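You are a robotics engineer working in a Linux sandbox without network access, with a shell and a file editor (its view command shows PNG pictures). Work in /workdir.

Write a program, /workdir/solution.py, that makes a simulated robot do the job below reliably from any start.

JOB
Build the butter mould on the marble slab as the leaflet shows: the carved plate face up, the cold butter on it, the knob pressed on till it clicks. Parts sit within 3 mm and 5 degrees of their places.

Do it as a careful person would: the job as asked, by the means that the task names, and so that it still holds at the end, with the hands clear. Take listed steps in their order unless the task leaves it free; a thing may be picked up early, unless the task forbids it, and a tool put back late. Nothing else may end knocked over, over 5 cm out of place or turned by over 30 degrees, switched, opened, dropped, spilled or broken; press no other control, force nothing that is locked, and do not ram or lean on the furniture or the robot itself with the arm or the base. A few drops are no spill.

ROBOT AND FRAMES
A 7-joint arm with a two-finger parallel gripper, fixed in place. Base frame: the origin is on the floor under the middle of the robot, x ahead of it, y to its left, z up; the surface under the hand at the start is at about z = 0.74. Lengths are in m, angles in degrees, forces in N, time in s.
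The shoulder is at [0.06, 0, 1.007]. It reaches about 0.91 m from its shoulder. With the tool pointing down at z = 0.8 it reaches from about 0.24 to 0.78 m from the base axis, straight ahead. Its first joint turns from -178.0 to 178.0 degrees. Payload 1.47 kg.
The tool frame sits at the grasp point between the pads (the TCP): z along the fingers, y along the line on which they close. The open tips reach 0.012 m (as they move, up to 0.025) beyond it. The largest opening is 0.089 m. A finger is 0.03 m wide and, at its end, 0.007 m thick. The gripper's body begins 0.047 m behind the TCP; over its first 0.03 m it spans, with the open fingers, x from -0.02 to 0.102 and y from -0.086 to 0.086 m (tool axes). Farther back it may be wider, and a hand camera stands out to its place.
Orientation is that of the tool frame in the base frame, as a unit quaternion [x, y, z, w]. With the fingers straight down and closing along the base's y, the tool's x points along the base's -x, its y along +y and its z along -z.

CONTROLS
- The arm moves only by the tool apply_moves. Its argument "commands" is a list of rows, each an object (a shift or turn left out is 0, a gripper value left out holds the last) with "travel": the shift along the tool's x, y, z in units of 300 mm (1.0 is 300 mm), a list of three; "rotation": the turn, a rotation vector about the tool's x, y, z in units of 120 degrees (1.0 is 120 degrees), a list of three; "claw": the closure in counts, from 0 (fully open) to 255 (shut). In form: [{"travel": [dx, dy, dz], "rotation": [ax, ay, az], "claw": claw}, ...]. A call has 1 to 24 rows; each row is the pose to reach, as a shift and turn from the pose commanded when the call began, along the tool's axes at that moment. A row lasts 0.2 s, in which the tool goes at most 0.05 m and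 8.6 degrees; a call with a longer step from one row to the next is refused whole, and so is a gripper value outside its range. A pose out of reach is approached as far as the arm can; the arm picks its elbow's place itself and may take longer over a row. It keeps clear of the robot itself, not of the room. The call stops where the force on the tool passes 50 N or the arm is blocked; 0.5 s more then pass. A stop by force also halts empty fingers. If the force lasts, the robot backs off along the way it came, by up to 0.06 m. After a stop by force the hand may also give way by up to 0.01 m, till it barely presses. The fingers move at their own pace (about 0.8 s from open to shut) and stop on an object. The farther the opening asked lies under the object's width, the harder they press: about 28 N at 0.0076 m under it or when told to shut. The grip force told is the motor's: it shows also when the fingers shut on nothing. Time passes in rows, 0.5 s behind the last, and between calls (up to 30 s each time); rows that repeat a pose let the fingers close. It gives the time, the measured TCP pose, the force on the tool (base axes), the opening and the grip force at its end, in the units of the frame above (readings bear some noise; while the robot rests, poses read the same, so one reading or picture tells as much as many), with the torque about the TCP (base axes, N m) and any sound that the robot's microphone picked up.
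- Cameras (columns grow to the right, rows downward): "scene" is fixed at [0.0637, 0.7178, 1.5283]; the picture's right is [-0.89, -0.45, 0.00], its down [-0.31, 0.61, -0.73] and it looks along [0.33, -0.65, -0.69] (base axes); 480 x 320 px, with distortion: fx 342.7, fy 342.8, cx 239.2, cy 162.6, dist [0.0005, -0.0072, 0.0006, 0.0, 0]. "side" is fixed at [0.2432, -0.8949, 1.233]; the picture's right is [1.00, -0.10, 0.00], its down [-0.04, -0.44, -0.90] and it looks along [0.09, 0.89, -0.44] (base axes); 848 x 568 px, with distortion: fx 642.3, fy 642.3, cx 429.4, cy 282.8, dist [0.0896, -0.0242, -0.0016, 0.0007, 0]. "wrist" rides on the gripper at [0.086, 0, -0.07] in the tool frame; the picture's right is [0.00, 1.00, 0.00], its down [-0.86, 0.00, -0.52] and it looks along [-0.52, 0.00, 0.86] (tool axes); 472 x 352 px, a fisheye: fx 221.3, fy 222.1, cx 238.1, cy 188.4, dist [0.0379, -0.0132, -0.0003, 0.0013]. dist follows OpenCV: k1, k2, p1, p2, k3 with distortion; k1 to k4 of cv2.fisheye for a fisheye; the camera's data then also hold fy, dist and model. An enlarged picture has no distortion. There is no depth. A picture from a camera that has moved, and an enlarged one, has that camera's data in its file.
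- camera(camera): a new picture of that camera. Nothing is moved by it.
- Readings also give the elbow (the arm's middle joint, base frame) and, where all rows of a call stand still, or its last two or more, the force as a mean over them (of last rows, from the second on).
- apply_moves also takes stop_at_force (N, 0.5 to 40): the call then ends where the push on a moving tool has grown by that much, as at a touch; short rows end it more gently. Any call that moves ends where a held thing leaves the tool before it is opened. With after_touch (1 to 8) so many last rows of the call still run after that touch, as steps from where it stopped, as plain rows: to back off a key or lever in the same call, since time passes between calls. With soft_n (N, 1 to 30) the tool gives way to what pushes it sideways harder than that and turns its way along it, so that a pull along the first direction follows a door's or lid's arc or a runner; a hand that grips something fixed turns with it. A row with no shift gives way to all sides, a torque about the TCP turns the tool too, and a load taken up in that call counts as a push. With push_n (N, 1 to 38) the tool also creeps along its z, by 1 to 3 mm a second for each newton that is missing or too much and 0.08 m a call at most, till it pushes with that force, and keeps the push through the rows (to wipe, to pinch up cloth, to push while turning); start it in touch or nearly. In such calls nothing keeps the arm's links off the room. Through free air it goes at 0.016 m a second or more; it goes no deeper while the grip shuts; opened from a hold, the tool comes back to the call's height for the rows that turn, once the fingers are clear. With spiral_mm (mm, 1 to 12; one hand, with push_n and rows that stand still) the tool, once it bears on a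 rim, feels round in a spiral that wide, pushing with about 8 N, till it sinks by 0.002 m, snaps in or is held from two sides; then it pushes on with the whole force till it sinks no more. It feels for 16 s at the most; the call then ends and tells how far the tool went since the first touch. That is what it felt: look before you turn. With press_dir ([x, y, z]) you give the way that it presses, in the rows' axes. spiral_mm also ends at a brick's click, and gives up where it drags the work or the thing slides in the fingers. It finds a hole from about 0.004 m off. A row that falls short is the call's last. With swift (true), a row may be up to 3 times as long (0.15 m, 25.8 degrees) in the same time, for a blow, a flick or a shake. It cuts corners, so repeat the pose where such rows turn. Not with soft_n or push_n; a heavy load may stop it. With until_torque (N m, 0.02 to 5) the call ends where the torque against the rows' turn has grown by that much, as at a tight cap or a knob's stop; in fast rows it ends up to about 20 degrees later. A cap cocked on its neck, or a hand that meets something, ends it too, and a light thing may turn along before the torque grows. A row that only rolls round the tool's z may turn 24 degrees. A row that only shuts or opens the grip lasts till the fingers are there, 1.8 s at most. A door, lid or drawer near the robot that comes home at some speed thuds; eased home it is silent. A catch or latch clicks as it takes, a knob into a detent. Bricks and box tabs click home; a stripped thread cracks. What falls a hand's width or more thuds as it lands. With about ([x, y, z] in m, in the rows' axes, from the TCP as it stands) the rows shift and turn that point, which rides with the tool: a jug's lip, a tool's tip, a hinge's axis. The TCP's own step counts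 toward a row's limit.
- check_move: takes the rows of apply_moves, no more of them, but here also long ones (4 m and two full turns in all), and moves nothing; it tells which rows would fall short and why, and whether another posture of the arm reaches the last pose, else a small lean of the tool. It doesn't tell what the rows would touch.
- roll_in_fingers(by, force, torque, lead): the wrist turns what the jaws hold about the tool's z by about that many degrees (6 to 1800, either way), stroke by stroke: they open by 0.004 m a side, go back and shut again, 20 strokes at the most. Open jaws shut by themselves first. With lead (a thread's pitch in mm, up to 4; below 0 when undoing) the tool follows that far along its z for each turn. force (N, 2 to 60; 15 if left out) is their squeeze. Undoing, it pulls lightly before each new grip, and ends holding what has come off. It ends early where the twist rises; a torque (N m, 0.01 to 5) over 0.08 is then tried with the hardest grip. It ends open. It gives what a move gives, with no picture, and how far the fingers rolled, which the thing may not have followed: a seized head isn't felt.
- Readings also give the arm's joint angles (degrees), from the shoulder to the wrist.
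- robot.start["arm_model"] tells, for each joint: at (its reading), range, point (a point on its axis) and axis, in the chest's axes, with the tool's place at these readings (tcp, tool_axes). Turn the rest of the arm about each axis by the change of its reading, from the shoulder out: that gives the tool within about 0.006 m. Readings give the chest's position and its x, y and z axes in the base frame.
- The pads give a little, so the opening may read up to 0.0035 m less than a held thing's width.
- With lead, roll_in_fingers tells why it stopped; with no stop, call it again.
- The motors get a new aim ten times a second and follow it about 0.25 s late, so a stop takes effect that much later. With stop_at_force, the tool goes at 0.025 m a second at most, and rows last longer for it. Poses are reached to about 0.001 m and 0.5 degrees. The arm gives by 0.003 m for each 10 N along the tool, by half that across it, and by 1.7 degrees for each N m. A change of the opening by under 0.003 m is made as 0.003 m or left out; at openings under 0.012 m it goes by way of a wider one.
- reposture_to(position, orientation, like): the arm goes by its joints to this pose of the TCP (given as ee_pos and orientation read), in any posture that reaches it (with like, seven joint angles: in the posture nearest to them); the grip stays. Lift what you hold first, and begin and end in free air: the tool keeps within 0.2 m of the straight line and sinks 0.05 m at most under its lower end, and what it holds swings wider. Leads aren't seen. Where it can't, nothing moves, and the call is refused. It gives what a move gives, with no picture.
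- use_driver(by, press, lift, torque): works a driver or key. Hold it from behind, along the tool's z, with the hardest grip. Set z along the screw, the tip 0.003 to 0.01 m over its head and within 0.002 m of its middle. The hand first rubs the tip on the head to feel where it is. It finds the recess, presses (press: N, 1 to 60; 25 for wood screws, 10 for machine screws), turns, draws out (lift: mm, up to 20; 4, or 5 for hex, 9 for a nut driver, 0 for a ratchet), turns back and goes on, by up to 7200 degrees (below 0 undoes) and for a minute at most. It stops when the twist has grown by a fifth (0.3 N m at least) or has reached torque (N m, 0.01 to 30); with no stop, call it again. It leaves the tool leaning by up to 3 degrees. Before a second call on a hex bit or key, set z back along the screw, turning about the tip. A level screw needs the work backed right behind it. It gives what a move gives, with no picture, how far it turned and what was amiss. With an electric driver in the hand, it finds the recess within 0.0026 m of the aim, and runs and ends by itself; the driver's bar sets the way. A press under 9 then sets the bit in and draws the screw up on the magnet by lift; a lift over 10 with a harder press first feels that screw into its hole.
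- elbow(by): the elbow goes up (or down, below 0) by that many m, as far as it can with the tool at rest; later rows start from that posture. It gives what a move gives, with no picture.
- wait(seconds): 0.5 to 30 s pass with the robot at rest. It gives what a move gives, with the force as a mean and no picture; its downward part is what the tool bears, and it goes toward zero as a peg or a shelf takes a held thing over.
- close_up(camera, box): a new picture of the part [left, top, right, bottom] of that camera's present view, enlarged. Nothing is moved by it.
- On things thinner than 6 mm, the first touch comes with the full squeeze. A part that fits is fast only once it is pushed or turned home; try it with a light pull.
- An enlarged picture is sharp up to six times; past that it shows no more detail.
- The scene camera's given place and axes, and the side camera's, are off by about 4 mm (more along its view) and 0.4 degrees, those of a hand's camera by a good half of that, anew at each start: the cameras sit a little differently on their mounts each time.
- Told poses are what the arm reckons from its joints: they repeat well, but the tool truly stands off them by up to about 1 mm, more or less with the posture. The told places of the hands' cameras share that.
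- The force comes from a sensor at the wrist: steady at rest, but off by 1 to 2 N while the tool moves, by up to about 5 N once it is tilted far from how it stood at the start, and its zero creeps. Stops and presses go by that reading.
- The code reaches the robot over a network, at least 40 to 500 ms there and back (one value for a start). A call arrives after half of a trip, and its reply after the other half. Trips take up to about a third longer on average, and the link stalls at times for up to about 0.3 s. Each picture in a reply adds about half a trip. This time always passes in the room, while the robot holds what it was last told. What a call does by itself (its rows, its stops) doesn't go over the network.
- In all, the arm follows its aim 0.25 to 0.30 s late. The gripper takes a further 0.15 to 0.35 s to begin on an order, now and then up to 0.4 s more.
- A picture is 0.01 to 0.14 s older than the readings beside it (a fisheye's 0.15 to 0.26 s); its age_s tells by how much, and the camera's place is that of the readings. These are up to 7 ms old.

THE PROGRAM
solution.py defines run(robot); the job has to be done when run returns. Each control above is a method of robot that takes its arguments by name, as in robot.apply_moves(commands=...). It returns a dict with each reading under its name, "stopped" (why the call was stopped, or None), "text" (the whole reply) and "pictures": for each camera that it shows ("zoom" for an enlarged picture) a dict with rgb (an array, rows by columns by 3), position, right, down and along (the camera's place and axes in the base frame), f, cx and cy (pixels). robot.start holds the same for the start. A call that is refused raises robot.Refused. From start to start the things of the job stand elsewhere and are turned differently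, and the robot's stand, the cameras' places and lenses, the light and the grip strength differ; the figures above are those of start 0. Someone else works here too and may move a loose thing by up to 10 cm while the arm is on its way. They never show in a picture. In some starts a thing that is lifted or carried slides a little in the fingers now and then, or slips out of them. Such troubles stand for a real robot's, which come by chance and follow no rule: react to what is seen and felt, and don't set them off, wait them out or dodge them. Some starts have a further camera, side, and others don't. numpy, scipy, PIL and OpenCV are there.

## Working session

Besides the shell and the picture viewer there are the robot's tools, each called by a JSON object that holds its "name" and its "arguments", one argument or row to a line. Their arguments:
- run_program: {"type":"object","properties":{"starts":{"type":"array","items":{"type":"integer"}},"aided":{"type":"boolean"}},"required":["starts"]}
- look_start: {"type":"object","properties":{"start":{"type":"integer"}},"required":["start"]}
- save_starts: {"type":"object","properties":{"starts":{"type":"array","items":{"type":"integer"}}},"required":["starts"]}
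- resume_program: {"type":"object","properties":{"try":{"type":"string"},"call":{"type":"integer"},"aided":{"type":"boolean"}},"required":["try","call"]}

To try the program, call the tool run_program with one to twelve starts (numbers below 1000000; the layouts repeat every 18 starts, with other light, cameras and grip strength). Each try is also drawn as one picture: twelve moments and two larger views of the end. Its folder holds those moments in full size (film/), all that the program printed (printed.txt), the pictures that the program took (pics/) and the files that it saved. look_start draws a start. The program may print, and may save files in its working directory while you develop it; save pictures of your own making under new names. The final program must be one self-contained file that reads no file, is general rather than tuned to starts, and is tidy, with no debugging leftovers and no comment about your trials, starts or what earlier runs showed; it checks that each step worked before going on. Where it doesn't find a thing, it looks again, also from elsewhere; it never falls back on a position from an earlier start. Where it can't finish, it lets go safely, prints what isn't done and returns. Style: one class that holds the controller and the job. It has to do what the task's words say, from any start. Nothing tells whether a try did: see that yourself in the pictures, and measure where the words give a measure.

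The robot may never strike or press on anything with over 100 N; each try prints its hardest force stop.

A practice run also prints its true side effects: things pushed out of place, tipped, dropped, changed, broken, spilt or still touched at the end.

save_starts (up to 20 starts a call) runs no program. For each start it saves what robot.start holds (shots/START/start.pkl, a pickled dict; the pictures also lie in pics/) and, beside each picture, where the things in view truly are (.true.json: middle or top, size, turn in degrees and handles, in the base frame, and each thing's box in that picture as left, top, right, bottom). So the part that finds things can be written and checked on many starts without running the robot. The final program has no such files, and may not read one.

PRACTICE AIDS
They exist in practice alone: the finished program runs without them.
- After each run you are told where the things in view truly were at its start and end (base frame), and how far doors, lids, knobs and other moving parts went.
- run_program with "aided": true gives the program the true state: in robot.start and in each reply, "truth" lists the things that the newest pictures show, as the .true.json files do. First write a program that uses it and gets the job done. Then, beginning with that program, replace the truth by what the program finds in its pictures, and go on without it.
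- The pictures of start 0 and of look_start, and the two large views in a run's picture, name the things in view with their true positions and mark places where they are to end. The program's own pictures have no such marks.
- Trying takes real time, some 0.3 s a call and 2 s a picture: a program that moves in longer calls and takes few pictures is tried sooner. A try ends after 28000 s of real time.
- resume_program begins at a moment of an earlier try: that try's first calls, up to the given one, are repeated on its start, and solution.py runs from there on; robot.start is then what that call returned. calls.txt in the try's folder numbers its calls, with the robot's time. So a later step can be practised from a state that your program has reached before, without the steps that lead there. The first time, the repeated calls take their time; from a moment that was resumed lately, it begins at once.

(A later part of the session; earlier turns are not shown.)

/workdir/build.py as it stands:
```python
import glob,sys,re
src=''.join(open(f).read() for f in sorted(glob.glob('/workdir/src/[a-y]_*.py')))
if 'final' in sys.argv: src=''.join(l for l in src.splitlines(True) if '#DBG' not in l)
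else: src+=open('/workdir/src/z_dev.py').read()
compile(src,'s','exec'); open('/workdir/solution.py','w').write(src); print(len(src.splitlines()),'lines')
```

```bash
cd /workdir && cat src/d_arm.py
```

```text
    # ------------------------------------------------------------------ the arm

    def read(self, reply):
        """Keeps the readings of a reply and tells whether its call ran to the end."""
        self.reply, self.opening = reply, reply["width"]
        self.tool = self.pose(reply["ee_pos"], Rotation.from_quat(reply["orientation"]).as_rotvec())
        return reply["stopped"] is None

    def commanded(self):
        """The pose that is commanded now. The joints stick, so the readings scatter about it."""
        step = self.between(self.aim, self.tool)
        if np.linalg.norm(step[:3]) > 2.5 * MM or np.linalg.norm(step[3:]) > 1.2 * DEG:
            return self.tool
        return self.aim @ self.pose(0.4 * step[:3], 0.4 * step[3:])

    def follow(self, poses, **options):
        """Takes the tool through poses that lie a row apart; False if it was stopped."""
        poses = [*poses, poses[-1]]
        for first in range(0, len(poses), 20):
            start, batch = self.commanded(), poses[first:first + 20]
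            steps = [self.between(start, pose) for pose in batch]
            rows = [{"travel": (step[:3] / 0.3).tolist(), "rotation": (step[3:] / (120 * DEG)).tolist()}
                    for step in steps]
            self.aim = batch[-1]
            if not self.read(self.robot.apply_moves(commands=rows, **options)):
                self.log("stopped", self.reply["stopped"][:50], self.reply["ee_pos"], self.reply["contact_force"])  #DBG
                self.aim = self.raised(self.aim, self.tool[2, 3] - self.aim[2, 3])
                return False
        return True

    def glide(self, target, pace=0.015, **options):
        """Moves the tool in a straight line, by pace (m) a row."""
        start = self.commanded()
        step = self.between(start, target)
        count = 1 + int(max(np.linalg.norm(step[:3]) / pace, np.linalg.norm(step[3:]) / (5 * DEG)))
        return self.follow([start @ self.pose(step[:3] * k / count, step[3:] * k / count)
                            for k in range(1, count + 1)], **options)

    def lift(self, height, pace=0.015):
        return self.glide(self.raised(self.commanded(), height), pace)

    def grip(self, opening):
        claw = int(round(255 * np.clip(1 - opening / FULL_OPENING, 0, 1)))
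        self.read(self.robot.apply_moves(commands=[{"claw": claw}] * 2))

    def polar(self, tool):
        """A tool pose as radius, azimuth, height, heading against the azimuth, and lean."""
        x, y = tool[:2, 3] - self.shoulder[:2]
        azimuth, heading = np.arctan2(y, x), self.yaw(tool) + np.pi
        lean = self.between(self.hand_pose(tool[:3, 3], heading), tool)[3:]
        return np.r_[np.hypot(x, y), azimuth, tool[2, 3], self.wrapped(heading - azimuth), lean]

    def from_polar(self, polar):
        radius, azimuth, height, heading = polar[:4]
        x, y = self.shoulder[:2] + radius * np.array([np.cos(azimuth), np.sin(azimuth)])
        return self.hand_pose((x, y, height), azimuth + heading) @ self.pose(turn=polar[4:])

    def posture(self, tool):
        """The joint angles (degrees) that reach a tool pose with the elbow on top, or None."""
        arm = self.robot.start["arm_model"]
        home = self.pose(arm["tcp"])
        home[:3, :3] = np.transpose(arm["tool_axes"])
        _, azimuth, _, heading = self.polar(tool)[:4] / DEG
        angles, free = np.array([azimuth, 10, 0, 110, 0, 60, -heading]), [0, 1, 3, 4, 5, 6]
        for _ in range(30):
            chain, axes, points = self.pose(self.chest), [], []
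            for axis, point, turn in zip(np.array(arm["axis"]), arm["point"], (angles - arm["at"]) * DEG):
                axes.append(chain[:3, :3] @ axis)
                points.append(self.apply(chain, point))
                chain = chain @ self.pose(point, axis * turn) @ self.pose(np.negative(point))
            reached = chain @ home
            error = self.between(reached, tool).reshape(2, 3) @ reached[:3, :3].T * [[1], [0.2]]
            if np.linalg.norm(error) < 0.5 * MM:
                low, high = np.transpose(arm["range"])
                return angles if ((angles > low + 5) & (angles < high - 5)).all() else None
            jacobian = np.hstack([np.cross(axes, reached[:3, 3] - points), 0.2 * np.array(axes)])[free].T
            step = jacobian.T @ np.linalg.solve(jacobian @ jacobian.T + 1e-4 * np.eye(6), error.ravel()) / DEG
            angles[free] += step * min(1, 20 / np.abs(step).max())
        return None

    def reachable(self, tool):
        """Whether the arm reaches a tool pose with something to spare."""
        polar = self.polar(tool)
        polar[0] += 0.008 if polar[0] > 0.4 else -0.008
        return polar[0] > 0.17 and self.posture(self.from_polar(polar)) is not None

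    # ------------------------------------------------------------------ ways through the air

    def obstacles(self, *but):
        return [thing for thing in [self.mould, *self.things]
                if thing is not None and not any(thing is other for other in but)]

    def moving_points(self):
        """Points in the tool frame on the hand and on what it holds."""
        points = list(self.hand_points(self.opening))
        if self.held is not None:
            points.append(self.apply(self.held.pose, self.skin(self.models[self.held.kind].bulk, 15 * MM)))
        return np.vstack(points)

    def clearance(self, tool, points, things):
        """The gap between points in the tool frame and things; a wall may rise behind the counter."""
        points = self.apply(tool, points)
        far = points[np.linalg.norm(points[:, :2] - self.shoulder[:2], axis=1) > 0.78]
        return self.gap(points, things) if self.on_counter(far).all() else 0.0

    def route(self, target):
        """Tool poses, a row apart, that lead over and round all things to a target, or None."""
        points, things = self.moving_points(), self.obstacles()
        start, goal = self.polar(self.tool), self.polar(target)
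        hang = max(tool[2, 3] - self.apply(tool, points)[:, 2].min() for tool in (self.tool, target))
        pace = 0.025 if self.held is not None else 0.04
        for rise, inward in sorted(itertools.product((0, 0.02, 0.04, 0.06, 0.09, 0.15), (0, 0.06, 0.12, 0.2)), key=sum):
            ends = np.array([start, goal])
            ends[:, 2] = np.maximum(ends[:, 2], TRAVEL_Z + hang + rise)
            inner = ends.copy()
            inner[:, 0] = np.minimum(inner[:, 0], max(ends[:, 0].max() - inward, 0.25))
            corners, poses, clear = [start, ends[0], *inner, ends[1], goal], [], True
            for leg, (a, b) in enumerate(zip(corners, corners[1:])):
                step = b - a
                length = np.linalg.norm([step[0], max(a[0], b[0]) * step[1], step[2]])
                turn = abs(step[1] + step[3]) + np.linalg.norm(step[4:])
                count = int(np.ceil(max(length / pace, turn / (7 * DEG)) - 1e-6))
                part = [self.from_polar(a + step * k / count) for k in range(1, count + 1)]
                poses += part
                if 0 < leg < 4:
                    clear = clear and all(self.clearance(pose, points, things) > 0.01 for pose in part)
            if clear and all(self.posture(self.from_polar(corner)) is not None for corner in ends):
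                return poses or [target]
        return None

    def travel(self, target):
        """Takes the tool to a pose by a free way; False if there is none or it was stopped."""
        poses = self.route(target)
        if poses is None:
            self.log("no route", target[:3, 3])  #DBG
            return False
        if not self.follow(poses):
            return False
        if abs(self.reply["joint angles"][2]) > 40:
            self.log("elbow", self.reply["joint angles"])  #DBG
            self.read(self.robot.elbow(by=0.2))
            self.log("elbow", self.reply["joint angles"], self.reply["stopped"])  #DBG
        return np.linalg.norm(self.tool[:3, 3] - target[:3, 3]) < 0.015

    def take_posture(self, target):
        """Rises well over all things and goes by the joints to a high pose, elbow on top."""
        polar = self.polar(self.tool)
        polar[[0, 2]] = min(polar[0], 0.55), max(polar[2], SURVEY_Z - 0.07)
        self.glide(self.from_polar(polar), 0.04)
        self.read(self.robot.reposture_to(
            position=target[:3, 3].tolist(), like=self.posture(target).tolist(),
            orientation=Rotation.from_matrix(target[:3, :3]).as_quat().tolist()))

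    # ------------------------------------------------------------------ looking

    def look(self):
        return self.make_view(self.robot.camera(camera="wrist")["pictures"]["wrist"])

    def look_at(self, *things):
        """An enlarged view of things, or the whole view where they fill it."""
        points = np.vstack([self.apply(thing.pose, self.models[thing.kind].points) for thing in things])
        camera = self.tool @ self.mount @ self.mount_fix
        pixels = self.pixels(self.lens, self.apply(np.linalg.inv(camera), points))
        size = self.lens["rgb"].shape[1::-1]
        low, high = np.clip(pixels.min(0) - 14, 0, size), np.clip(pixels.max(0) + 14, 0, size)
        if (high - low).max() > 0.65 * size[0] or (high - low).min() < 24:
            return self.look()
        box = [int(value) for value in (*low, *high)]
        return self.make_view(self.robot.close_up(camera="wrist", box=box)["pictures"]["zoom"])

    def viewpoint(self, point, distance, heading):
        """The tool pose, fingers down, from which the camera looks at a point."""
        tool = self.hand_pose((0, 0, 0), heading)
        tool[:3, 3] = point - self.apply(tool @ self.mount, (0, 0, distance))
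        return tool

    def sweep(self, skew):
        """Views of the counter from two arcs high above it."""
        grid = self.grid(self.shoulder - 0.6, self.shoulder + 0.6, 0.02, 0.0).reshape(-1, 3)
        near = grid[self.on_counter(grid) & (np.linalg.norm((grid - self.shoulder)[:, :2], axis=1) < 0.6)]
        x, y, _ = near.mean(0) - self.shoulder
        spots = [(0.57, angle) for angle in range(-57, 58, 19)] + [(0.32, angle) for angle in range(56, -57, -28)]
        views = []
        for radius, angle in spots:
            camera = self.from_polar([radius, np.arctan2(y, x) + (angle + skew) * DEG, SURVEY_Z,
                                      (90 - 3 * skew) * DEG, 0, 12 * DEG, 0])
            tool = camera @ self.pose(-self.mount[:3, 3])
            if not views:
                self.take_posture(tool)
            elif not self.travel(tool):
                continue
            views.append(self.look())
        return views

    def calibrate(self, views):
        """Finds how the camera truly sits on its mount, from views all round the slab."""
        middle = self.apply(self.mould.pose, (0, 0, SIZE["slab"][2] * MM))
        azimuth, close = self.polar(self.mould.pose)[1], []
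        for heading in np.array([135, 45, -45, -135]) * DEG + azimuth:
            for distance in (0.27, 0.33):
                tool = self.viewpoint(middle, distance, heading)
                if (self.reachable(tool) and self.clearance(tool, self.moving_points(), self.obstacles()) > 0.03
                        and self.travel(tool)):
                    close.append(self.look_at(self.mould))
                    break
        for some, reach in ((views, 5 * MM), (views + close, 4 * MM), (views + close, 2 * MM), (views + close, 2 * MM)):
            level = self.pose((*self.mould.pose[:2, 3], TABLE_Z), (0, 0, self.yaw(self.mould.pose)))
            self.mould.pose = self.fit("mould", level, some, (10, 10, 0.3, 0.1, 0.1, 3), self.things,
                                       reach, fit_mount=True).pose
        self.log("calibrated", len(close), self.mmdeg(self.mount_fix), self.mmdeg(self.mould.pose))  #DBG

    def survey(self):
        """Finds the slab and all loose things; looks again from elsewhere while parts are missing."""
        wanted = {kind: count - sum(part.kind == kind for part in self.built) for kind, count in LOOSE.items()}
        wanted = {kind: count for kind, count in wanted.items() if count}
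        views = []
        for skew in (0, 9, -9):
            views += self.sweep(skew)
            self.counter = self.find_counter(views)
            corners = self.counter.min(0), self.counter.max(0)
            if self.mould is None:
                large = self.detect({"slab": 1, "leaflet": 1}, views, *corners)
                slabs = [thing for thing in large if thing.kind == "slab"]
                if not slabs:
                    continue
                self.things = [thing for thing in large if thing.kind == "leaflet"]
                self.build_mould()
                self.mould = SimpleNamespace(kind="mould", pose=slabs[0].pose)
                self.calibrate(views)
            leaflets = [thing for thing in self.things if thing.kind == "leaflet"]
            self.things = leaflets + self.detect(wanted, views, *corners, [self.mould, *leaflets])
            self.log("survey", *[f"{t.kind}:{t.rating:.2f}@{t.pose[0, 3]:.3f},{t.pose[1, 3]:.3f}" for t in self.things])  #DBG
            if all(sum(thing.kind == kind for thing in self.things) == count
                   for kind, count in wanted.items() if kind in ORDER):
                return
        if self.mould is None:
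            raise Unfinished("the slab was not found")
```

```bash
cd /workdir && cat src/e_job.py src/z_dev.py; cat tap.py calls.py off.py
```

```text
    # ------------------------------------------------------------------ planning

    def seat_between(self, x):
        """The seat across both sides, at their grooves or holes that lie near x (mm) on the slab."""
        a, b = (self.apply(side.seat, (x * MM * np.sign(side.seat[0, 0]), 0, 0))
                for side in self.built if side.kind == "side")
        dx, dy, _ = (a - b) * np.sign(a[1] - b[1])
        return self.pose((*(a + b)[:2] / 2, SIZE["slab"][2] * MM), (0, 0, np.arctan2(dy, dx)))

    def seats(self, kind):
        """The places of the parts of a kind in the slab's frame, by the parts as they sit."""
        floor = self.pose((0, 0, SIZE["slab"][2] * MM))
        if kind == "plate":
            return [floor]
        if kind == "butter":
            return [self.raised(floor, SIZE["plate"][2] * MM)]
        if kind == "side":
            return [floor @ self.pose(turn=(0, 0, turn)) @ self.pose((0, PIN_Y * MM, 0)) for turn in (0, np.pi)]
        if kind == "end":
            return [self.seat_between(x) for x in (-GROOVE_X, GROOVE_X)]
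        if kind == "staple":
            return [self.raised(self.seat_between(x), (SIZE["side"][2] - STAPLE_LEG) * MM) for x in (-HOLE_X, HOLE_X)]
        if kind == "block":
            sides, ends = ([part.seat for part in self.built if part.kind == k] for k in ("side", "end"))
            return [self.pose((np.mean(ends, axis=0)[0, 3], np.mean(sides, axis=0)[1, 3],
                               floor[2, 3] + (SIZE["plate"][2] + SIZE["butter"][2]) * MM),
                              (0, 0, np.mean([np.arctan(side[1, 0] / side[0, 0]) for side in sides])))]
        return [self.pose(self.apply(part.seat, (0, 0, SIZE["block"][2] * MM)))
                for part in self.built if part.kind == "block"]

    def free_seats(self, kind):
        """The numbers of the seats of a kind that are not taken."""
        taken = [part.number for part in self.built if part.kind == kind]
        return [number for number in range(LOOSE[kind]) if number not in taken]

    def goal(self, plan):
        """The pose in the base frame in which a plan leaves its part."""
        return self.mould.pose @ self.seats(plan.kind)[plan.number] @ self.pose(turn=(0, 0, plan.turn))

    @staticmethod
    def turns(kind):
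        """The turns about its upright axis that leave a part looking the same."""
        return np.arange(0, 360, {"side": 360, "knob": 30}.get(kind, 180)) * DEG

    def grasps(self, kind):
        """Costs and tool poses in a part's frame, the cheapest first."""
        depth = self.tip_depth((SIZE[kind][1] - 2) * MM)
        grasps = []
        for heading, tilt, share in itertools.product(
                self.turns("knob" if kind == "knob" else "plate"), (0, 8, -8, 16, -16, 25, -25),
                (0, 0.5, -0.5, 1, -1) if OFF_MIDDLE[kind] else (0,)):
            tips = np.array([share * OFF_MIDDLE[kind], 0, TIPS[kind] + 15 * np.sin(abs(tilt) * DEG)]) * MM
            grasps.append((abs(tilt) / 8 + 1.5 * abs(share),
                           self.hand_pose(tips, heading, tilt * DEG) @ self.pose((0, 0, -depth))))
        return sorted(grasps, key=lambda grasp: grasp[0])

    def awkwardness(self, tool, lift, opening, things):
        """The cost of having the open hand at a pose and lifting it from there; inf if it can't."""
        if not (self.reachable(self.raised(tool, lift)) and self.reachable(tool)):
            return np.inf
        fingers, body = (self.clearance(tool, points, things) / MM for points in self.hand_points(opening))
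        if fingers < 1.0 or body < 3.0:
            return np.inf
        heading = abs(self.polar(tool)[3]) / DEG
        return max(0, 5 - fingers) + max(0, 15 - body) / 3 + max(0, heading - 120) / 40

    def plan(self, part):
        """The cheapest way to take a part and seat it, or None."""
        kind, best = part.kind, None
        width, others = SIZE[kind][1] * MM, self.obstacles(part)
        for cost, grasp in self.grasps(kind):
            if best is not None and cost >= best.cost:
                break
            lift = TRAVEL_Z - part.pose[2, 3]
            taking, opening = min((self.awkwardness(part.pose @ grasp, lift, width + 2 * margin * MM, others)
                                   + (9 - margin) / 5, width + 2 * margin * MM) for margin in (9, 6, 4))
            if taking == np.inf:
                continue
            for number, turn in itertools.product(self.free_seats(kind), self.turns(kind)):
                plan = SimpleNamespace(kind=kind, grasp=grasp, opening=opening, number=number, turn=turn)
                tool = self.goal(plan) @ grasp
                swing = abs(self.polar(tool)[3] - self.polar(part.pose @ grasp)[3])
                plan.cost = cost + taking + 0.1 * swing + self.awkwardness(
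                    tool, HOVER[kind] * MM + 0.03, width + 8 * MM, self.obstacles(part, self.mould))
                if plan.cost < (np.inf if best is None else best.cost):
                    best = plan
        return best

    # ------------------------------------------------------------------ taking and seating

    def refit(self, thing, views):
        """Corrects the pose of a loose thing from close views; False if they do not show it."""
        others = [other for other in self.obstacles(thing) if other.kind != "tile"]
        fitted = self.fit_loose(thing.kind, thing.pose, views, others, 8 * MM)
        fitted = self.fit_loose(thing.kind, fitted.pose, views, others, 3 * MM)
        self.log("refit", thing.kind, fitted.support, fitted.rating, self.mmdeg(np.linalg.inv(thing.pose) @ fitted.pose))  #DBG
        if fitted.support < 0.6:
            return False
        thing.pose = fitted.pose
        return True

    def close_on(self, kind):
        """Grips a part, the butter only lightly; False if the fingers find something else."""
        width = SIZE[kind][1] * MM
        self.grip(width - (2.6 if kind == "butter" else 10) * MM)
        self.log("grip", self.opening / MM, self.reply["finger_force"])  #DBG
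        return -4.5 * MM < self.opening - width < 2 * MM

    def take(self, part, plan):
        """Takes a part up; False if it was not where it had been seen."""
        kind = part.kind
        self.grip(plan.opening)
        over = (SIZE[kind][2] - TIPS[kind] + 8) * MM
        high = max(over + 0.02, TRAVEL_Z - TABLE_Z - TIPS[kind] * MM)
        if not (self.travel(self.raised(part.pose @ plan.grasp, high)) and self.refit(part, [self.look_at(part)])):
            return False
        above = self.pose((0, 0, over)) @ plan.grasp
        if not (self.glide(part.pose @ above, stop_at_force=6) and self.refit(part, [self.look_at(part)])):
            return False
        if np.linalg.norm((part.pose @ above - self.tool)[:3, 3]) > 0.7 * MM:
            self.glide(part.pose @ above)
        if not self.glide(part.pose @ plan.grasp, 0.004, stop_at_force=4):
            return False
        self.log("at grasp", self.mmdeg(np.linalg.inv(part.pose @ plan.grasp) @ self.tool))  #DBG
        in_hand = np.linalg.inv(self.tool) @ part.pose
        if not self.close_on(kind):
            self.grip(plan.opening)
            return False
        self.things = self.obstacles(part, self.mould)
        self.held = SimpleNamespace(kind=kind, pose=self.centred(in_hand, plan.grasp))
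        return self.lift(0.02, 0.005)

    def centred(self, in_hand, grasp):
        """A part's pose in the tool frame as the closed fingers leave it."""
        step = self.between(np.eye(4), grasp @ in_hand)
        free = np.array([1, 0, 1, 0, 1, 0])
        if grasp[1, 1] ** 2 < 0.99:
            return np.linalg.inv(grasp)
        return np.linalg.inv(grasp) @ self.pose(*(step * free).reshape(2, 3))

    def sight(self, plan):
        """Measures the held part and the mould in the same views; False if they are not seen."""
        kind = self.held.kind
        part = SimpleNamespace(kind=kind, pose=self.tool @ self.held.pose)
        views = [self.look(), self.look_at(part, SimpleNamespace(kind=kind, pose=self.goal(plan)))]
        spread = (3, 3, 3, 0.5, 0.5, 0.1) if kind == "knob" else (5, 0.7, 4, 0.3, 5, 0.5)
        for reach in (6 * MM, 2 * MM):
            part = self.fit(kind, part.pose, views, spread, (), reach)
        mould = self.mould
        for reach in (4 * MM, 2 * MM):
            mould = self.fit("mould", mould.pose, views, (3, 3, 1, 0.15, 0.15, 1), [part, *self.things], reach)
        self.log("sight", part.support, self.mmdeg(np.linalg.inv(self.tool @ self.held.pose) @ part.pose), mould.support, self.mmdeg(np.linalg.inv(self.mould.pose) @ mould.pose))  #DBG
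        if part.support < 0.4 or mould.support < 0.4:
            return False
        self.held.pose, self.mould.pose = np.linalg.inv(self.tool) @ part.pose, mould.pose
        for member in self.built:
            if member.kind in MATES.get(kind, ()):
                self.measure(member, views, [part], (0.7, 0.7, 0.2, 0.3, 0.1, 0.4), 1.5 * MM)
        self.build_mould()
        return True

    def measure(self, member, views, others, spread, reach):
        """Corrects the seat of a part of the mould from views, and gives the fit's support."""
        others = others + [SimpleNamespace(kind=part.kind, pose=self.mould.pose @ part.seat)
                           for part in self.built if part is not member]
        fitted = self.fit(member.kind, self.mould.pose @ member.seat, views, spread, others, reach)
        self.log("  measure", member.kind, fitted.support, self.mmdeg(np.linalg.inv(self.mould.pose) @ fitted.pose))  #DBG
        if fitted.support > 0.4:
            member.seat = np.linalg.inv(self.mould.pose) @ fitted.pose
        return fitted.support

    def seating(self, plan, height):
        """The tool pose that has the held part at a height (mm) over its seat."""
        return self.raised(self.goal(plan), height * MM) @ np.linalg.inv(self.held.pose)

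    def misfit(self, plan):
        """How far (mm) the held part's lower corners lie beside their places, and how high over them."""
        corners = np.array([(-1, -1, 0), (-1, 1, 0), (1, -1, 0), (1, 1, 0)]) * self.models[plan.kind].size / 2
        error = (self.apply(self.tool @ self.held.pose, corners) - self.apply(self.goal(plan), corners)) / MM
        return np.abs(error[:, :2]).max(), error[:, 2].mean()

    def lower(self, plan, force):
        """Lowers the held part towards its seat till it bears."""
        self.glide(self.seating(plan, -2.5), 0.004, stop_at_force=force)
        self.log("lowered", *self.misfit(plan), self.reply["contact_force"], self.reply["wrist_torque"])  #DBG
        return self.misfit(plan)

    def insert(self, plan):
        """Puts the held part in its seat; False if it does not go in."""
        kind = plan.kind
        if not (self.travel(self.seating(plan, HOVER[kind])) and self.sight(plan)):
            return False
        for attempt in range(12):
            self.glide(self.seating(plan, ENTRY[kind] + 4), 0.005)
            if attempt % 4 == 0 and not (self.sight(plan) and self.glide(self.seating(plan, ENTRY[kind] + 2.5))):
                return False
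            aside, height = self.lower(plan, 3)
            if kind == "knob":
                return self.press_knob(plan)
            if 1.2 < height < ENTRY[kind] - 3:
                aside, height = self.lower(plan, 8)
            if height < 1.2 and (ENTRY[kind] > 0 or aside < 0.4 + 0.04 * attempt):
                return True
        return False

    def press_knob(self, plan):
        self.lower(plan, 30)
        self.log(self.reply["text"])  #DBG
        return "click" in self.reply["text"]

    def let_go(self):
        """Opens the fingers a little and lifts them off."""
        kind, self.held = self.held.kind, None
        self.grip((SIZE[kind][1] + 8) * MM)
        self.lift((SIZE[kind][2] - TIPS[kind] + 25) * MM, 0.008)

    def confirm(self, plan):
        """Looks at a part that was let go; it is built if it sits in its place."""
        goal = self.goal(plan)
        part = SimpleNamespace(kind=plan.kind, number=plan.number, seat=np.linalg.inv(self.mould.pose) @ goal)
        self.built.append(part)
        self.build_mould()
        views = [self.look(), self.look_at(SimpleNamespace(kind=plan.kind, pose=goal))]
        self.mould.pose = self.fit("mould", self.mould.pose, views, (3, 3, 1, 0.15, 0.15, 1), self.things, 2 * MM).pose
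        seat = part.seat
        self.measure(part, views, [], (2, 2, 2, 2, 2, 2), 3 * MM)
        self.log("confirm", plan.kind, self.mmdeg(np.linalg.inv(seat) @ part.seat))  #DBG
        self.build_mould()
        return True

    def add(self, kind):
        """Builds in one part of a kind."""
        for _ in range(4):
            plans = [(self.plan(part), part) for part in self.things if part.kind == kind]
            plans = [pair for pair in plans if pair[0] is not None]
            if plans:
                plan, part = min(plans, key=lambda pair: pair[0].cost)
                self.log("PLAN", kind, plan.cost, self.mmdeg(plan.grasp), plan.opening, plan.number, plan.turn / DEG)  #DBG
                if self.take(part, plan):
                    if not self.insert(plan):
                        raise Unfinished(f"the {kind} does not go in")
                    self.let_go()
                    if self.confirm(plan):
                        return
                if self.held is not None:
                    raise Unfinished(f"the {kind} was lost")
            self.lift(0.08)
            self.survey()
        raise Unfinished(f"the {kind} could not be built in")

    def run(self):
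        try:
            self.counter = self.find_counter([self.make_view(picture) for picture in self.robot.start["pictures"].values()])
            self.survey()
            for kind in ORDER:
                self.add(kind)
        except (Unfinished, self.robot.Refused) as reason:
            print(f"Not done: {', '.join(ORDER[len(self.built):])} ({reason}).")
        self.lift(0.08)


def run(robot):
    ButterMould(robot).run()


import pickle, time, traceback
class Tap:
    def __init__(s, robot):
        s.r = robot; s.start = robot.start; s.Refused = robot.Refused; s.calls = [("start", {}, s.pack(robot.start))]
    def pack(s, res):
        res = dict(res)
        res["pictures"] = {k: {**p, "rgb": cv2.imencode(".png", np.ascontiguousarray(p["rgb"]))[1]} for k, p in (res.get("pictures") or {}).items()}
        return res
    def __getattr__(s, name):
        def call(**kw):
            try:
                res = getattr(s.r, name)(**kw)
            except s.Refused as e:
                s.calls.append((name, kw, {"refused": str(e)})); raise
            s.calls.append((name, kw, s.pack(res)))
            return res
        return call
LOG = []
def _log(self, *a):
    def f(x):
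        if isinstance(x, (float, np.floating)): return f"{x:.3g}"
        if isinstance(x, np.ndarray): return "[" + " ".join(f"{v:.2f}" for v in x.ravel()) + "]"
        return str(x)
    LOG.append(f"{len(getattr(self.robot, 'calls', [0])) - 1:4d} " + " ".join(f(x) for x in a))
ButterMould.log = _log
ButterMould.mmdeg = lambda self, T: self.between(np.eye(4), T) / np.repeat([MM, DEG], 3)
def run(robot):
    tap = Tap(robot); t0 = time.process_time()
    try:
        ButterMould(tap).run()
    except Exception:
        LOG.append(traceback.format_exc()); print(traceback.format_exc()[-600:])
    finally:
        LOG.append(f"cpu {time.process_time() - t0:.0f}")
        open("log.txt", "w").write("\n".join(LOG) + "\n")
        pickle.dump(tap.calls, open("tap.pkl", "wb"))
import pickle,cv2,glob,numpy as np,sys
def load(run):
    C=pickle.load(open(glob.glob(f'/workdir/runs/{run}*/tap.pkl')[0],'rb'))
    for n,k,r in C:
        for p in r.get('pictures',{}).values(): p['rgb']=cv2.imdecode(p['rgb'],cv2.IMREAD_COLOR)
    return C
def sheet(ims,cols=4,size=(472,400)):
    out=[]
    for t,im in ims:
        s=min(size[0]/im.shape[1],size[1]/im.shape[0]); im=cv2.resize(im,None,fx=s,fy=s,interpolation=cv2.INTER_AREA)
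        c=np.zeros((size[1],size[0],3),np.uint8); c[:im.shape[0],:im.shape[1]]=im; cv2.putText(c,str(t),(4,18),0,.6,(0,255,255),2); out.append(c)
    cols=min(cols,len(out))
    while len(out)%cols: out.append(out[0]*0)
    cv2.imwrite('/workdir/v/a.png',np.vstack([np.hstack(out[i:i+cols]) for i in range(0,len(out),cols)]))
if __name__=='__main__':
    C=load(sys.argv[1]); ims=[]
    for a in sys.argv[2:]:
        lo,hi=map(int,a.split('-')) if '-' in a else (int(a),int(a))
        ims+=[(i,p['rgb'][...,::-1]) for i in range(lo,min(hi+1,len(C))) for p in C[i][2].get('pictures',{}).values()]
    sheet(ims,size=(400,400))
import tap,sys
C=tap.load(sys.argv[1]); lo,hi=map(int,sys.argv[2].split('-')); name=sys.argv[3] if len(sys.argv)>3 else None
for i in range(lo,min(hi+1,len(C))):
    n,k,r=C[i]
    if 'ee_pos' in r: print(i,n[:5],r['t'],r['ee_pos'],r['contact_force'],r['wrist_torque'],r['width'],r['finger_force'],len(k.get('commands',[])),(r['stopped'] or '')[:48],[l for l in r['text'].split('\n') if 'sound' in l or 'hear' in l])
    else: print(i,n,r.get('refused',''))
    if name:
        for t in r.get('truth',[]):
            if name in t['name']: print('      ',t['centre'],t['yaw'],t['tilt'],t['foot_top_z'])
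import numpy as np, cv2, pickle, glob
from scipy.spatial.transform import Rotation
src=''.join(open(f).read() for f in sorted(glob.glob('/workdir/src/[a-z]_*.py')))
exec(compile(src,'all','exec'))
NAME={'marble slab':'slab','grooved side':'side','end board':'end','brass staple':'staple','carved plate':'plate','cold butter':'butter','pressing block':'block','wooden knob':'knob','leaflet':'leaflet','butter tile':'tile','staple rest':'rest'}
def mk(i=0):
    return ButterMould(SimpleNamespace(start=pickle.load(open(f'/workdir/shots/{i}/start.pkl','rb')),Refused=KeyError))
def view(b,pic,l):
    T=np.eye(4); T[:3,:3]=Rotation.from_quat(l['orientation']).as_matrix(); T[:3,3]=l['ee_pos']
    b.tool=T; b.opening=l['width']; return b.make_view(pic)
def tpose(b,t):
    k=NAME[t['name']]; yaw=t['yaw']+(90 if k in('end','staple') else 0)
    return k,b.pose([*t['centre'][:2],t['centre'][2]-t['size'][2]/2],[0,0,np.radians(yaw)])
def draw(b,v,things,sc=1,others=()):
    im=cv2.resize(v.picture['rgb'][...,::-1].copy(),None,fx=sc,fy=sc,interpolation=cv2.INTER_CUBIC)
    for t in things:
        model=b.models[t.kind]; camera=b.camera_pose(v); pose=t.pose
        to_eye=b.unit(b.apply(np.linalg.inv(pose),camera[:3,3])-model.points)
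        facing=np.stack([(model.first*to_eye).sum(1),(model.second*to_eye).sum(1)]); both=facing.min(0)>0
        middle=b.unit(model.first+model.second); g=b.unit(np.cross(model.tangents,to_eye)); g*=np.sign((g*middle).sum(1))[:,None]
        P=b.apply(pose,model.points+model.radii[:,None]*np.where(both[:,None],middle,g))
        w=np.where(both,model.crease,model.outline)*(facing.max(0)>0)
        u,ok=b.project(v,P); ok&=(w>0)&b.in_sight(v,P,[o for o in list(things)+list(others) if o is not t])&~b.hidden(P,camera[:3,3],pose,model.boxes,-.001)
        for p in u[ok]: cv2.circle(im,tuple(int(x) for x in ((p+.5)*sc-.5)*16),12,(255,0,255),-1,cv2.LINE_AA,4)
    return im
```

```bash
cd /workdir && ls runs runs/012* runs/014* | head -100; cat runs/012*/log.txt | cut -c1-200 | head -120; cat exp2.py
```

```text
runs:
002_start0
003_start0
004_start18
005_start0
006_start19
007_start36
007_start37
007_start38
007_start39
007_start40
007_start41
008_start42
008_start43
008_start44
008_start45
008_start46
008_start47
008_start48
008_start49
008_start50
008_start51
008_start52
008_start53
009_start2
010_start2
011_start2
012_start2
013_start2
013_start54
013_start55
013_start56
013_start57
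013_start58
013_start59
013_start60
014_start2
014_start54
014_start55
014_start58
014_start59

runs/012_start2:
calls.txt
film
film.png
log.txt
pics
printed.txt
solution.py
tap.pkl

runs/014_start2:
calls.txt
film
film.png
log.txt
pics
printed.txt
solution.py
tap.pkl

runs/014_start54:
calls.txt
film
film.png
log.txt
pics
printed.txt
solution.py
tap.pkl

runs/014_start55:
calls.txt
film
film.png
log.txt
pics
printed.txt
solution.py
tap.pkl

runs/014_start58:
calls.txt
film
film.png
log.txt
pics
printed.txt
solution.py
tap.pkl

runs/014_start59:
calls.txt
film
film.png
log.txt
pics
printed.txt
solution.py
  14 elbow [13.1, 27.9, 44.8, 72.3, -7.3, 87.4, -91.3]
  15 elbow [23.0, 24.5, 29.4, 72.6, 0.1, 87.0, -95.7] None
  34 calibrated 4 [1.49 -1.06 2.47 -0.19 0.32 -0.15] [529.06 -79.51 740.06 -0.01 -0.00 0.85]
  34 survey leaflet:0.71@0.841,-0.011 butter:0.84@0.412,-0.549 staple:0.82@0.654,-0.347 tile:0.81@0.425,-0.479 staple:0.81@0.551,-0.228 side:0.81@0.439,0.323 end:0.78@0.575,0.027 rest:0.78@0.561,-0.46
  34 PLAN plate 0.106 [0.00 0.00 25.12 180.00 0.00 0.00] 0.068 0 0
  38 refit plate 0.948 0.605 [-0.91 -0.11 0.41 -0.00 -0.05 -0.04]
  40 refit plate 0.948 0.17 [-0.33 0.45 0.73 -0.01 0.03 0.07]
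  42 at grasp [0.12 -0.35 -0.06 -0.07 -0.11 -0.13]
  43 grip 50 25.4
  47 sight 0.901 [0.59 -0.84 -0.32 0.03 0.11 0.19] 0.875 [-0.02 0.16 -0.11 -0.00 0.00 0.21]
  50 sight 0.897 [-0.43 -0.15 -0.18 -0.01 -0.03 0.13] 0.84 [-0.43 -0.14 -0.08 -0.00 0.01 -0.02]
  52 stopped stopped in row 3: the force on the tool changed by [0.5286, -0.0788, 0.7887] [0.2, 0.0, 0.4]
  52 lowered 0.592 -0.846 [0.2, 0.0, 0.4] [0.02, 0.03, -0.02]
  54 stopped stopped in row 3: the force on the tool changed by [0.5287, -0.0786, 0.7889] [0.2, -0.2, 0.0]
  54 lowered 0.392 -0.646 [0.2, -0.2, 0.0] [0.05, 0.02, -0.01]
  58   measure plate 0.942 [0.01 -0.05 24.04 -0.14 -0.25 -0.02]
  58 confirm plate [0.01 -0.05 0.04 -0.14 -0.25 -0.02]
  58 PLAN butter 0.153 [-0.00 -0.00 37.52 0.00 180.00 0.00] 0.065 0 180
  62 refit butter 0.92 0.92 [-1.56 1.07 -0.40 2.14 0.39 0.35]
  64 refit butter 0.934 0.934 [2.39 -0.46 -0.52 0.41 -0.55 0.11]
  66 at grasp [-0.10 -0.49 -0.04 -0.22 0.08 -0.26]
  67 grip 45.2 3.5
  72 sight 0.711 [2.53 0.60 -2.83 -0.05 -1.42 -0.16] 0.872 [0.29 0.29 -0.21 0.01 -0.01 0.04]
  75 sight 0.608 [-1.33 0.38 -0.85 -0.04 2.48 -0.08] 0.819 [-0.75 -0.86 1.00 0.01 -0.04 0.08]
  77 lowered 0.383 -2.71 [0.0, -0.1, -1.8] [0.04, 0.01, 0.0]
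  81   measure butter 0.91 [1.10 -0.36 34.87 0.41 0.19 -179.70]
  81 confirm butter [-1.10 0.36 -1.13 -0.12 0.26 0.30]
  81 PLAN side 0.0385 [0.00 0.00 81.19 180.00 0.00 0.00] 0.036 0 0
  84 refit side 0.894 0.894 [0.83 0.40 0.18 0.03 -0.05 0.10]
  86 refit side 0.899 0.899 [-0.45 -0.23 -0.28 0.03 -0.06 -0.04]
  87 at grasp [-0.41 0.28 0.04 0.11 0.18 -0.03]
  88 grip 18 25.5
  92 sight 0.856 [-0.14 -0.60 -0.27 0.15 0.46 0.02] 0.892 [0.38 0.49 0.41 0.01 -0.01 -0.10]
  95 sight 0.852 [0.39 0.16 0.13 -0.02 0.11 -0.11] 0.897 [-0.17 -0.20 -0.41 0.03 -0.04 -0.05]
  97 stopped stopped in row 16: the force on the tool changed b [0.5274, -0.044, 0.8475] [0.8, 0.0, -0.6]
  97 lowered 0.321 2.12 [0.8, 0.0, -0.6] [0.0, 0.05, 0.0]
  98 stopped stopped in row 3: the force on the tool changed by [0.5275, -0.044, 0.8475] [-0.4, 0.0, 0.0]
  98 lowered 0.451 2.13 [-0.4, 0.0, 0.0] [0.01, -0.03, 0.0]
 100 stopped stopped in row 17: the force on the tool changed b [0.5277, -0.0442, 0.8472] [-0.5, 0.0, -0.5]
 100 lowered 0.521 1.82 [-0.5, 0.0, -0.5] [0.03, -0.05, 0.0]
 101 stopped stopped in row 3: the force on the tool changed by [0.5277, -0.0442, 0.8472] [-1.5, 0.0, 1.5]
 101 lowered 0.521 1.82 [-1.5, 0.0, 1.5] [0.03, -0.01, 0.0]
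 103 stopped stopped in row 13: the force on the tool changed b [0.528, -0.0442, 0.8634] [-0.3, -0.2, -1.4]
 103 lowered 0.789 18 [-0.3, -0.2, -1.4] [0.07, 0.04, 0.0]
 104 stopped stopped in row 7: the force on the tool changed by [0.5277, -0.044, 0.8473] [-0.7, -0.2, 0.0]
 104 lowered 0.489 1.92 [-0.7, -0.2, 0.0] [0.08, 0.1, 0.0]
 106 stopped stopped in row 17: the force on the tool changed b [0.5275, -0.044, 0.8473] [0.2, -0.3, 0.0]
 106 lowered 0.321 1.92 [0.2, -0.3, 0.0] [0.04, -0.24, 0.01]
 107 stopped stopped in row 3: the force on the tool changed by [0.5275, -0.044, 0.8473] [-0.8, 0.0, 0.7]
 107 lowered 0.451 1.93 [-0.8, 0.0, 0.7] [0.03, -0.1, -0.04]
 110 sight 0.864 [-1.37 -0.13 -3.13 0.11 0.76 0.00] 0.902 [0.09 -0.05 -0.08 0.02 -0.01 -0.03]
 112 stopped stopped in row 16: the force on the tool changed b [0.5276, -0.044, 0.8471] [-0.1, -0.4, -0.5]
 112 lowered 0.691 -1.33 [-0.1, -0.4, -0.5] [0.05, 0.13, 0.0]
 116   measure side 0.876 [0.18 34.91 24.18 -0.04 -0.08 -0.04]
 116 confirm side [0.18 -0.09 0.18 -0.04 -0.08 -0.04]
 116 PLAN side 0.176 [-0.00 -0.00 81.19 0.00 180.00 0.00] 0.036 1 0
 119 refit side 0.891 0.891 [-0.41 -0.66 0.21 -0.01 0.04 -0.18]
 121 refit side 0.894 0.894 [0.74 -0.15 -0.17 0.00 0.05 -0.01]
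 123 at grasp [0.22 0.18 0.14 0.11 -0.13 0.03]
 124 grip 18 28.1
 129 sight 0.876 [0.85 0.64 -0.67 -0.09 -0.38 -0.12] 0.877 [0.04 0.02 -0.11 0.07 -0.01 0.09]
 132 sight 0.869 [0.10 0.21 0.28 -0.01 0.15 -0.01] 0.825 [0.06 -0.21 -0.17 0.03 -0.00 -0.08]
 134 stopped stopped in row 12: the force on the tool changed b [0.5301, -0.1139, 0.8614] [-0.2, 0.4, -2.0]
 134 lowered 0.433 16.5 [-0.2, 0.4, -2.0] [0.03, 0.03, -0.02]
 135 lowered 0.264 -0.2 [-0.7, -0.1, 1.1] [0.0, -0.08, 0.02]
 139   measure side 0.865 [0.26 -35.36 24.40 0.15 -0.67 -179.94]
 139 confirm side [-0.26 0.36 0.40 0.43 0.10 0.06]
 139 PLAN end 0.113 [0.00 0.00 81.12 180.00 0.00 0.00] 0.032 0 180
 142 refit end 0.935 0.935 [-0.13 0.23 -0.27 -0.05 -0.03 -0.23]
 144 refit end 0.909 0.611 [0.35 -0.59 -0.46 -0.04 0.01 -0.15]
 146 at grasp [0.39 -0.09 0.47 -0.10 0.11 0.14]
 147 grip 13.9 28
 151 sight 0.795 [1.11 0.75 0.42 -0.05 0.11 0.21] 0.793 [0.97 0.48 0.05 0.02 0.03 -0.11]
 151   measure side 0.859 [0.15 34.85 24.17 -0.02 -0.07 -0.07]
 151   measure side 0.811 [0.28 -35.38 24.39 0.15 -0.55 -179.91]
 154 sight 0.788 [0.08 0.12 -0.32 0.02 -0.04 0.03] 0.783 [-0.08 -0.37 -0.02 0.00 0.03 0.03]
 154   measure side 0.866 [0.18 34.80 24.16 -0.00 -0.07 -0.08]
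 154   measure side 0.81 [0.30 -35.30 24.38 0.16 -0.46 -179.92]
 156 stopped stopped in row 3: the force on the tool changed by [0.4706, -0.0802, 0.9092] [0.0, -0.1, -0.6]
 156 lowered 0.56 65.6 [0.0, -0.1, -0.6] [0.01, -0.01, 0.0]
 158 stopped stopped in row 20: the force on the tool changed b [0.4708, -0.0804, 0.8448] [0.0, 0.3, 0.3]
 158 lowered 0.632 1.16 [0.0, 0.3, 0.3] [0.02, 0.01, -0.01]
 162   measure end 0.904 [-58.95 0.15 24.85 0.02 0.00 -89.76]
 162 confirm end [-0.40 0.01 0.85 0.01 0.01 0.14]
 162 PLAN end 0.143 [0.00 0.00 81.12 180.00 0.00 0.00] 0.032 1 180
 165 refit end 0.932 0.932 [-0.40 0.02 0.89 -0.02 0.01 0.50]
 167 refit end 0.887 0.687 [0.71 -0.09 -0.74 -0.01 0.01 -0.13]
 169 at grasp [0.35 -0.08 0.38 -0.07 -0.31 -0.07]
 170 grip 13.9 25.1
 174 sight 0.816 [1.60 0.70 -0.08 -0.05 -0.25 0.19] 0.797 [-0.76 -0.23 0.10 0.02 -0.00 0.10]
 174   measure side 0.836 [0.25 34.80 24.16 -0.00 -0.07 -0.04]
 174   measure side 0.847 [0.31 -35.27 24.37 0.16 -0.37 -179.94]
 177 sight 0.832 [-0.57 0.25 0.22 0.02 0.19 0.06] 0.807 [0.08 0.09 0.23 0.02 0.02 0.03]
 177   measure side 0.837 [0.26 34.78 24.15 0.01 -0.08 -0.02]
 177   measure side 0.849 [0.38 -35.23 24.36 0.16 -0.27 -179.94]
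 179 stopped stopped in row 19: the force on the tool changed b [0.5882, -0.0785, 0.8453] [0.1, 0.0, -0.2]
 179 lowered 0.244 1.4 [0.1, 0.0, -0.2] [0.02, 0.03, 0.01]
 180 lowered 0.426 1.2 [-1.9, 0.4, 6.5] [0.01, 0.17, -0.01]
 182 stopped stopped in row 19: the force on the tool changed b [0.5884, -0.0782, 0.8453] [-0.1, 0.0, 0.3]
 182 lowered 0.786 1.41 [-0.1, 0.0, 0.3] [0.02, 0.04, -0.01]
 183 lowered 0.883 1.21 [-2.8, 0.7, 6.5] [-0.05, 0.16, -0.04]
 185 stopped stopped in row 19: the force on the tool changed b [0.5882, -0.0788, 0.845] [0.2, -0.1, 0.2]
 185 lowered 0.505 1.11 [0.2, -0.1, 0.2] [0.01, 0.03, 0.0]
 189   measure end 0.902 [59.49 -0.10 24.54 0.15 0.11 -89.99]
 189 confirm end [-0.10 -0.03 0.54 0.03 0.17 -0.08]
 189 PLAN staple 0.126 [-0.00 -0.00 42.12 0.00 180.00 0.00] 0.032 0 0
 192 refit staple 0.928 0.928 [2.18 0.18 -1.65 -0.43 -1.57 0.36]
 194 refit staple 0.93 0.808 [-0.02 0.29 -0.14 -0.13 -0.54 -0.03]
 195 at grasp [0.44 0.04 -0.43 -0.15 0.03 0.24]
 196 grip 13.9 25.6
 197 stopped stopped in row 6: the held thing left the tool; th [0.6542, -0.346, 0.7996] [0.2, -0.2, -0.5]
cpu 26
NAME={'marble slab':'slab','grooved side':'side','end board':'end','brass staple':'staple','carved plate':'plate','cold butter':'butter','pressing block':'block','wooden knob':'knob','leaflet':'leaflet','butter tile':'tile','staple rest':'rest'}
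def run(robot):
    tap=Tap(robot); b=ButterMould(tap); out=open('log.txt','w')
    def tp(t):
        k=NAME[t['name']]; yaw=t['yaw']+(90 if k in('end','staple') else 0)
        return SimpleNamespace(kind=k,t=t,pose=b.pose([*t['centre'][:2],t['centre'][2]-t['size'][2]/2],[0,0,np.radians(yaw)]))
    try:
        b.counter=b.find_counter([b.make_view(p) for p in robot.start['pictures'].values()])
        az=b.polar([tp(t) for t in robot.start['truth'] if 'slab' in t['name']][0].pose)[1]
        b.take_posture(b.from_polar([.3,az,1.1,0,0,0,0]))
        T=[tp(t) for t in tap.camera(camera='wrist')['truth']]
        for t in robot.start['truth']:
            if not any(np.linalg.norm(np.array(t['centre'])-x.t['centre'])<.01 for x in T): T.append(tp(t))
        b.things=T; b.build_mould(); seen={}
        def now(part,p):
            c=[tp(t) for t in b.reply.get('truth',[]) if NAME[t['name']]==part.kind]
            return min(c,key=lambda x:np.linalg.norm(x.pose[:3,3]-p)) if c else None
        for part in [t for k in('side','end','staple','block','knob','plate','butter')*2 for t in T if t.kind==k]:
            k=part.kind; deep=seen.get(k,0); seen[k]=1
            if k=='butter' and part.t['tilt']>5: continue
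            if k=='staple' and part.t['tilt']>2: continue
            old=TIPS[k]
            deep=1; TIPS[k]={'side':35,'end':35,'staple':2,'block':2,'knob':3,'plate':1.5,'butter':6}[k]
            w=SIZE[k][1]*MM; G=None
            for cost,g in b.grasps(k):
                if cost<1.1 and b.awkwardness(part.pose@g,.09,w+.014,b.obstacles(part))<3: G=g; break
            TIPS[k]=old
            if G is None: continue
            b.grip(w+.014)
            if not b.travel(b.raised(part.pose@G,.07)): continue
            b.reply={**b.reply,'truth':tap.camera(camera='wrist')['truth']}
            n=now(part,part.pose[:3,3])
            if n is None or n.t['tilt']>8: continue
            d=(n.pose-part.pose)[:3,3]
            if np.abs(d).max()>.003 or abs(n.t['yaw']-part.t['yaw'])>3: print('  MOVED',k,(d*1000).round(),round(n.t['yaw']-part.t['yaw']),'t',b.reply['t'],file=out); part.pose=n.pose; b.glide(b.raised(part.pose@G,.07))
            if not b.glide(part.pose@G,.01,stop_at_force=5): print('  touch',k,file=out); b.lift(.08); continue
            b.grip(w-(.003 if k=='butter' else .01))
            n=now(part,part.pose[:3,3]); cen=lambda n:np.array(n.t['centre'])
            rel0=b.apply(np.linalg.inv(b.tool),cen(n)); line=f"{k:6s} deep={deep} t={b.reply['t']:.0f} F={b.reply['finger_force']:.0f}"
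            base=b.tool; P=b.polar(b.raised(base,.09)); Q=P.copy(); Q[0]-=.03; Q[1]+=.1; lost=False
            for name,tg,pace in(('l20',b.raised(base,.02),.005),('l90',b.from_polar(P),.015),('out',b.from_polar(Q),.008),('back',b.from_polar(P),.008),('d20',b.raised(base,.02),.015),('d1',b.raised(base,.001),.005)):
                ok=b.glide(tg,pace); n=now(part,b.tool[:3,3]); rel=b.apply(np.linalg.inv(b.tool),cen(n))
                if np.abs(rel-rel0).max()>.0017 or not ok: line+=f" | {name} {((rel-rel0)*1000).round()} tilt {n.t['tilt']}"; rel0=rel
                if not ok:
                    line+=f" STOP {b.reply['stopped'][8:40]} h={(b.tool-base)[2,3]*1000:.0f} w={b.reply['width']}"
                    b.read(tap.wait(seconds=2)); n=now(part,b.tool[:3,3]); line+=f" -> {((cen(n)-part.t['centre'])*1000).round()} tilt {n.t['tilt']}"
                    if b.opening<w-.005: lost=True; part.pose=n.pose; break
            print(line,file=out,flush=True) if '|' in line else print(k[:2],end=' ',file=out)
            b.grip(w+.014); b.lift(.07)
    except Exception:
        print(traceback.format_exc(),file=out)
    out.close(); pickle.dump(tap.calls, open("tap.pkl", "wb"))
```

View /workdir/start0/pics/000_scene.png

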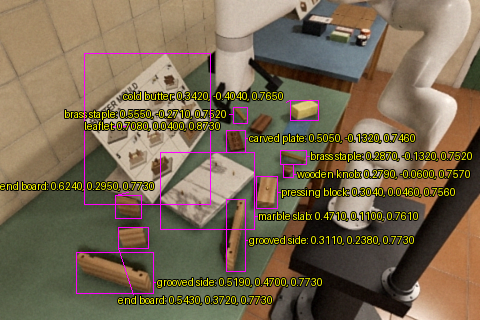

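View /workdir/start0/pics/000_side.png

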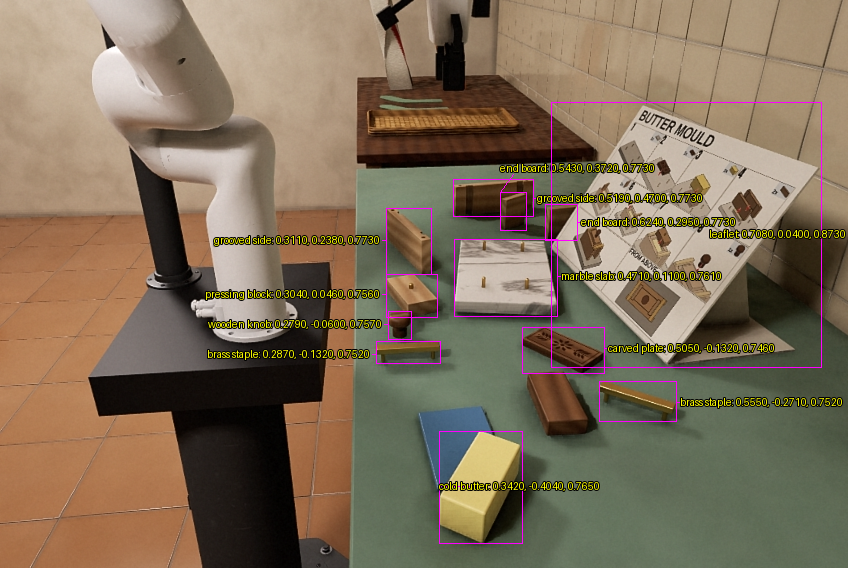

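```bash
cd /workdir && sed -i 's/if 1.2 < height < ENTRY\[kind\] - 3:/if 2.0 < height < ENTRY[kind] - 3:/; s/if height < 1.2 and (ENTRY/if height < 2.0 and (ENTRY/' src/e_job.py && sed -i 's/self.grip(width - (2.6 if kind == "butter" else 10) \* MM)/self.grip(width - (3.0 if kind == "butter" else 5) * MM)/' src/e_job.py && sed -i 's/^TIPS = .*/TIPS = {"plate": 2, "butter": 8, "side": 44, "end": 52, "staple": 12, "block": 13.5, "knob": 4}/' src/a_head.py && python3 build.py
```

```text
1190 lines
```

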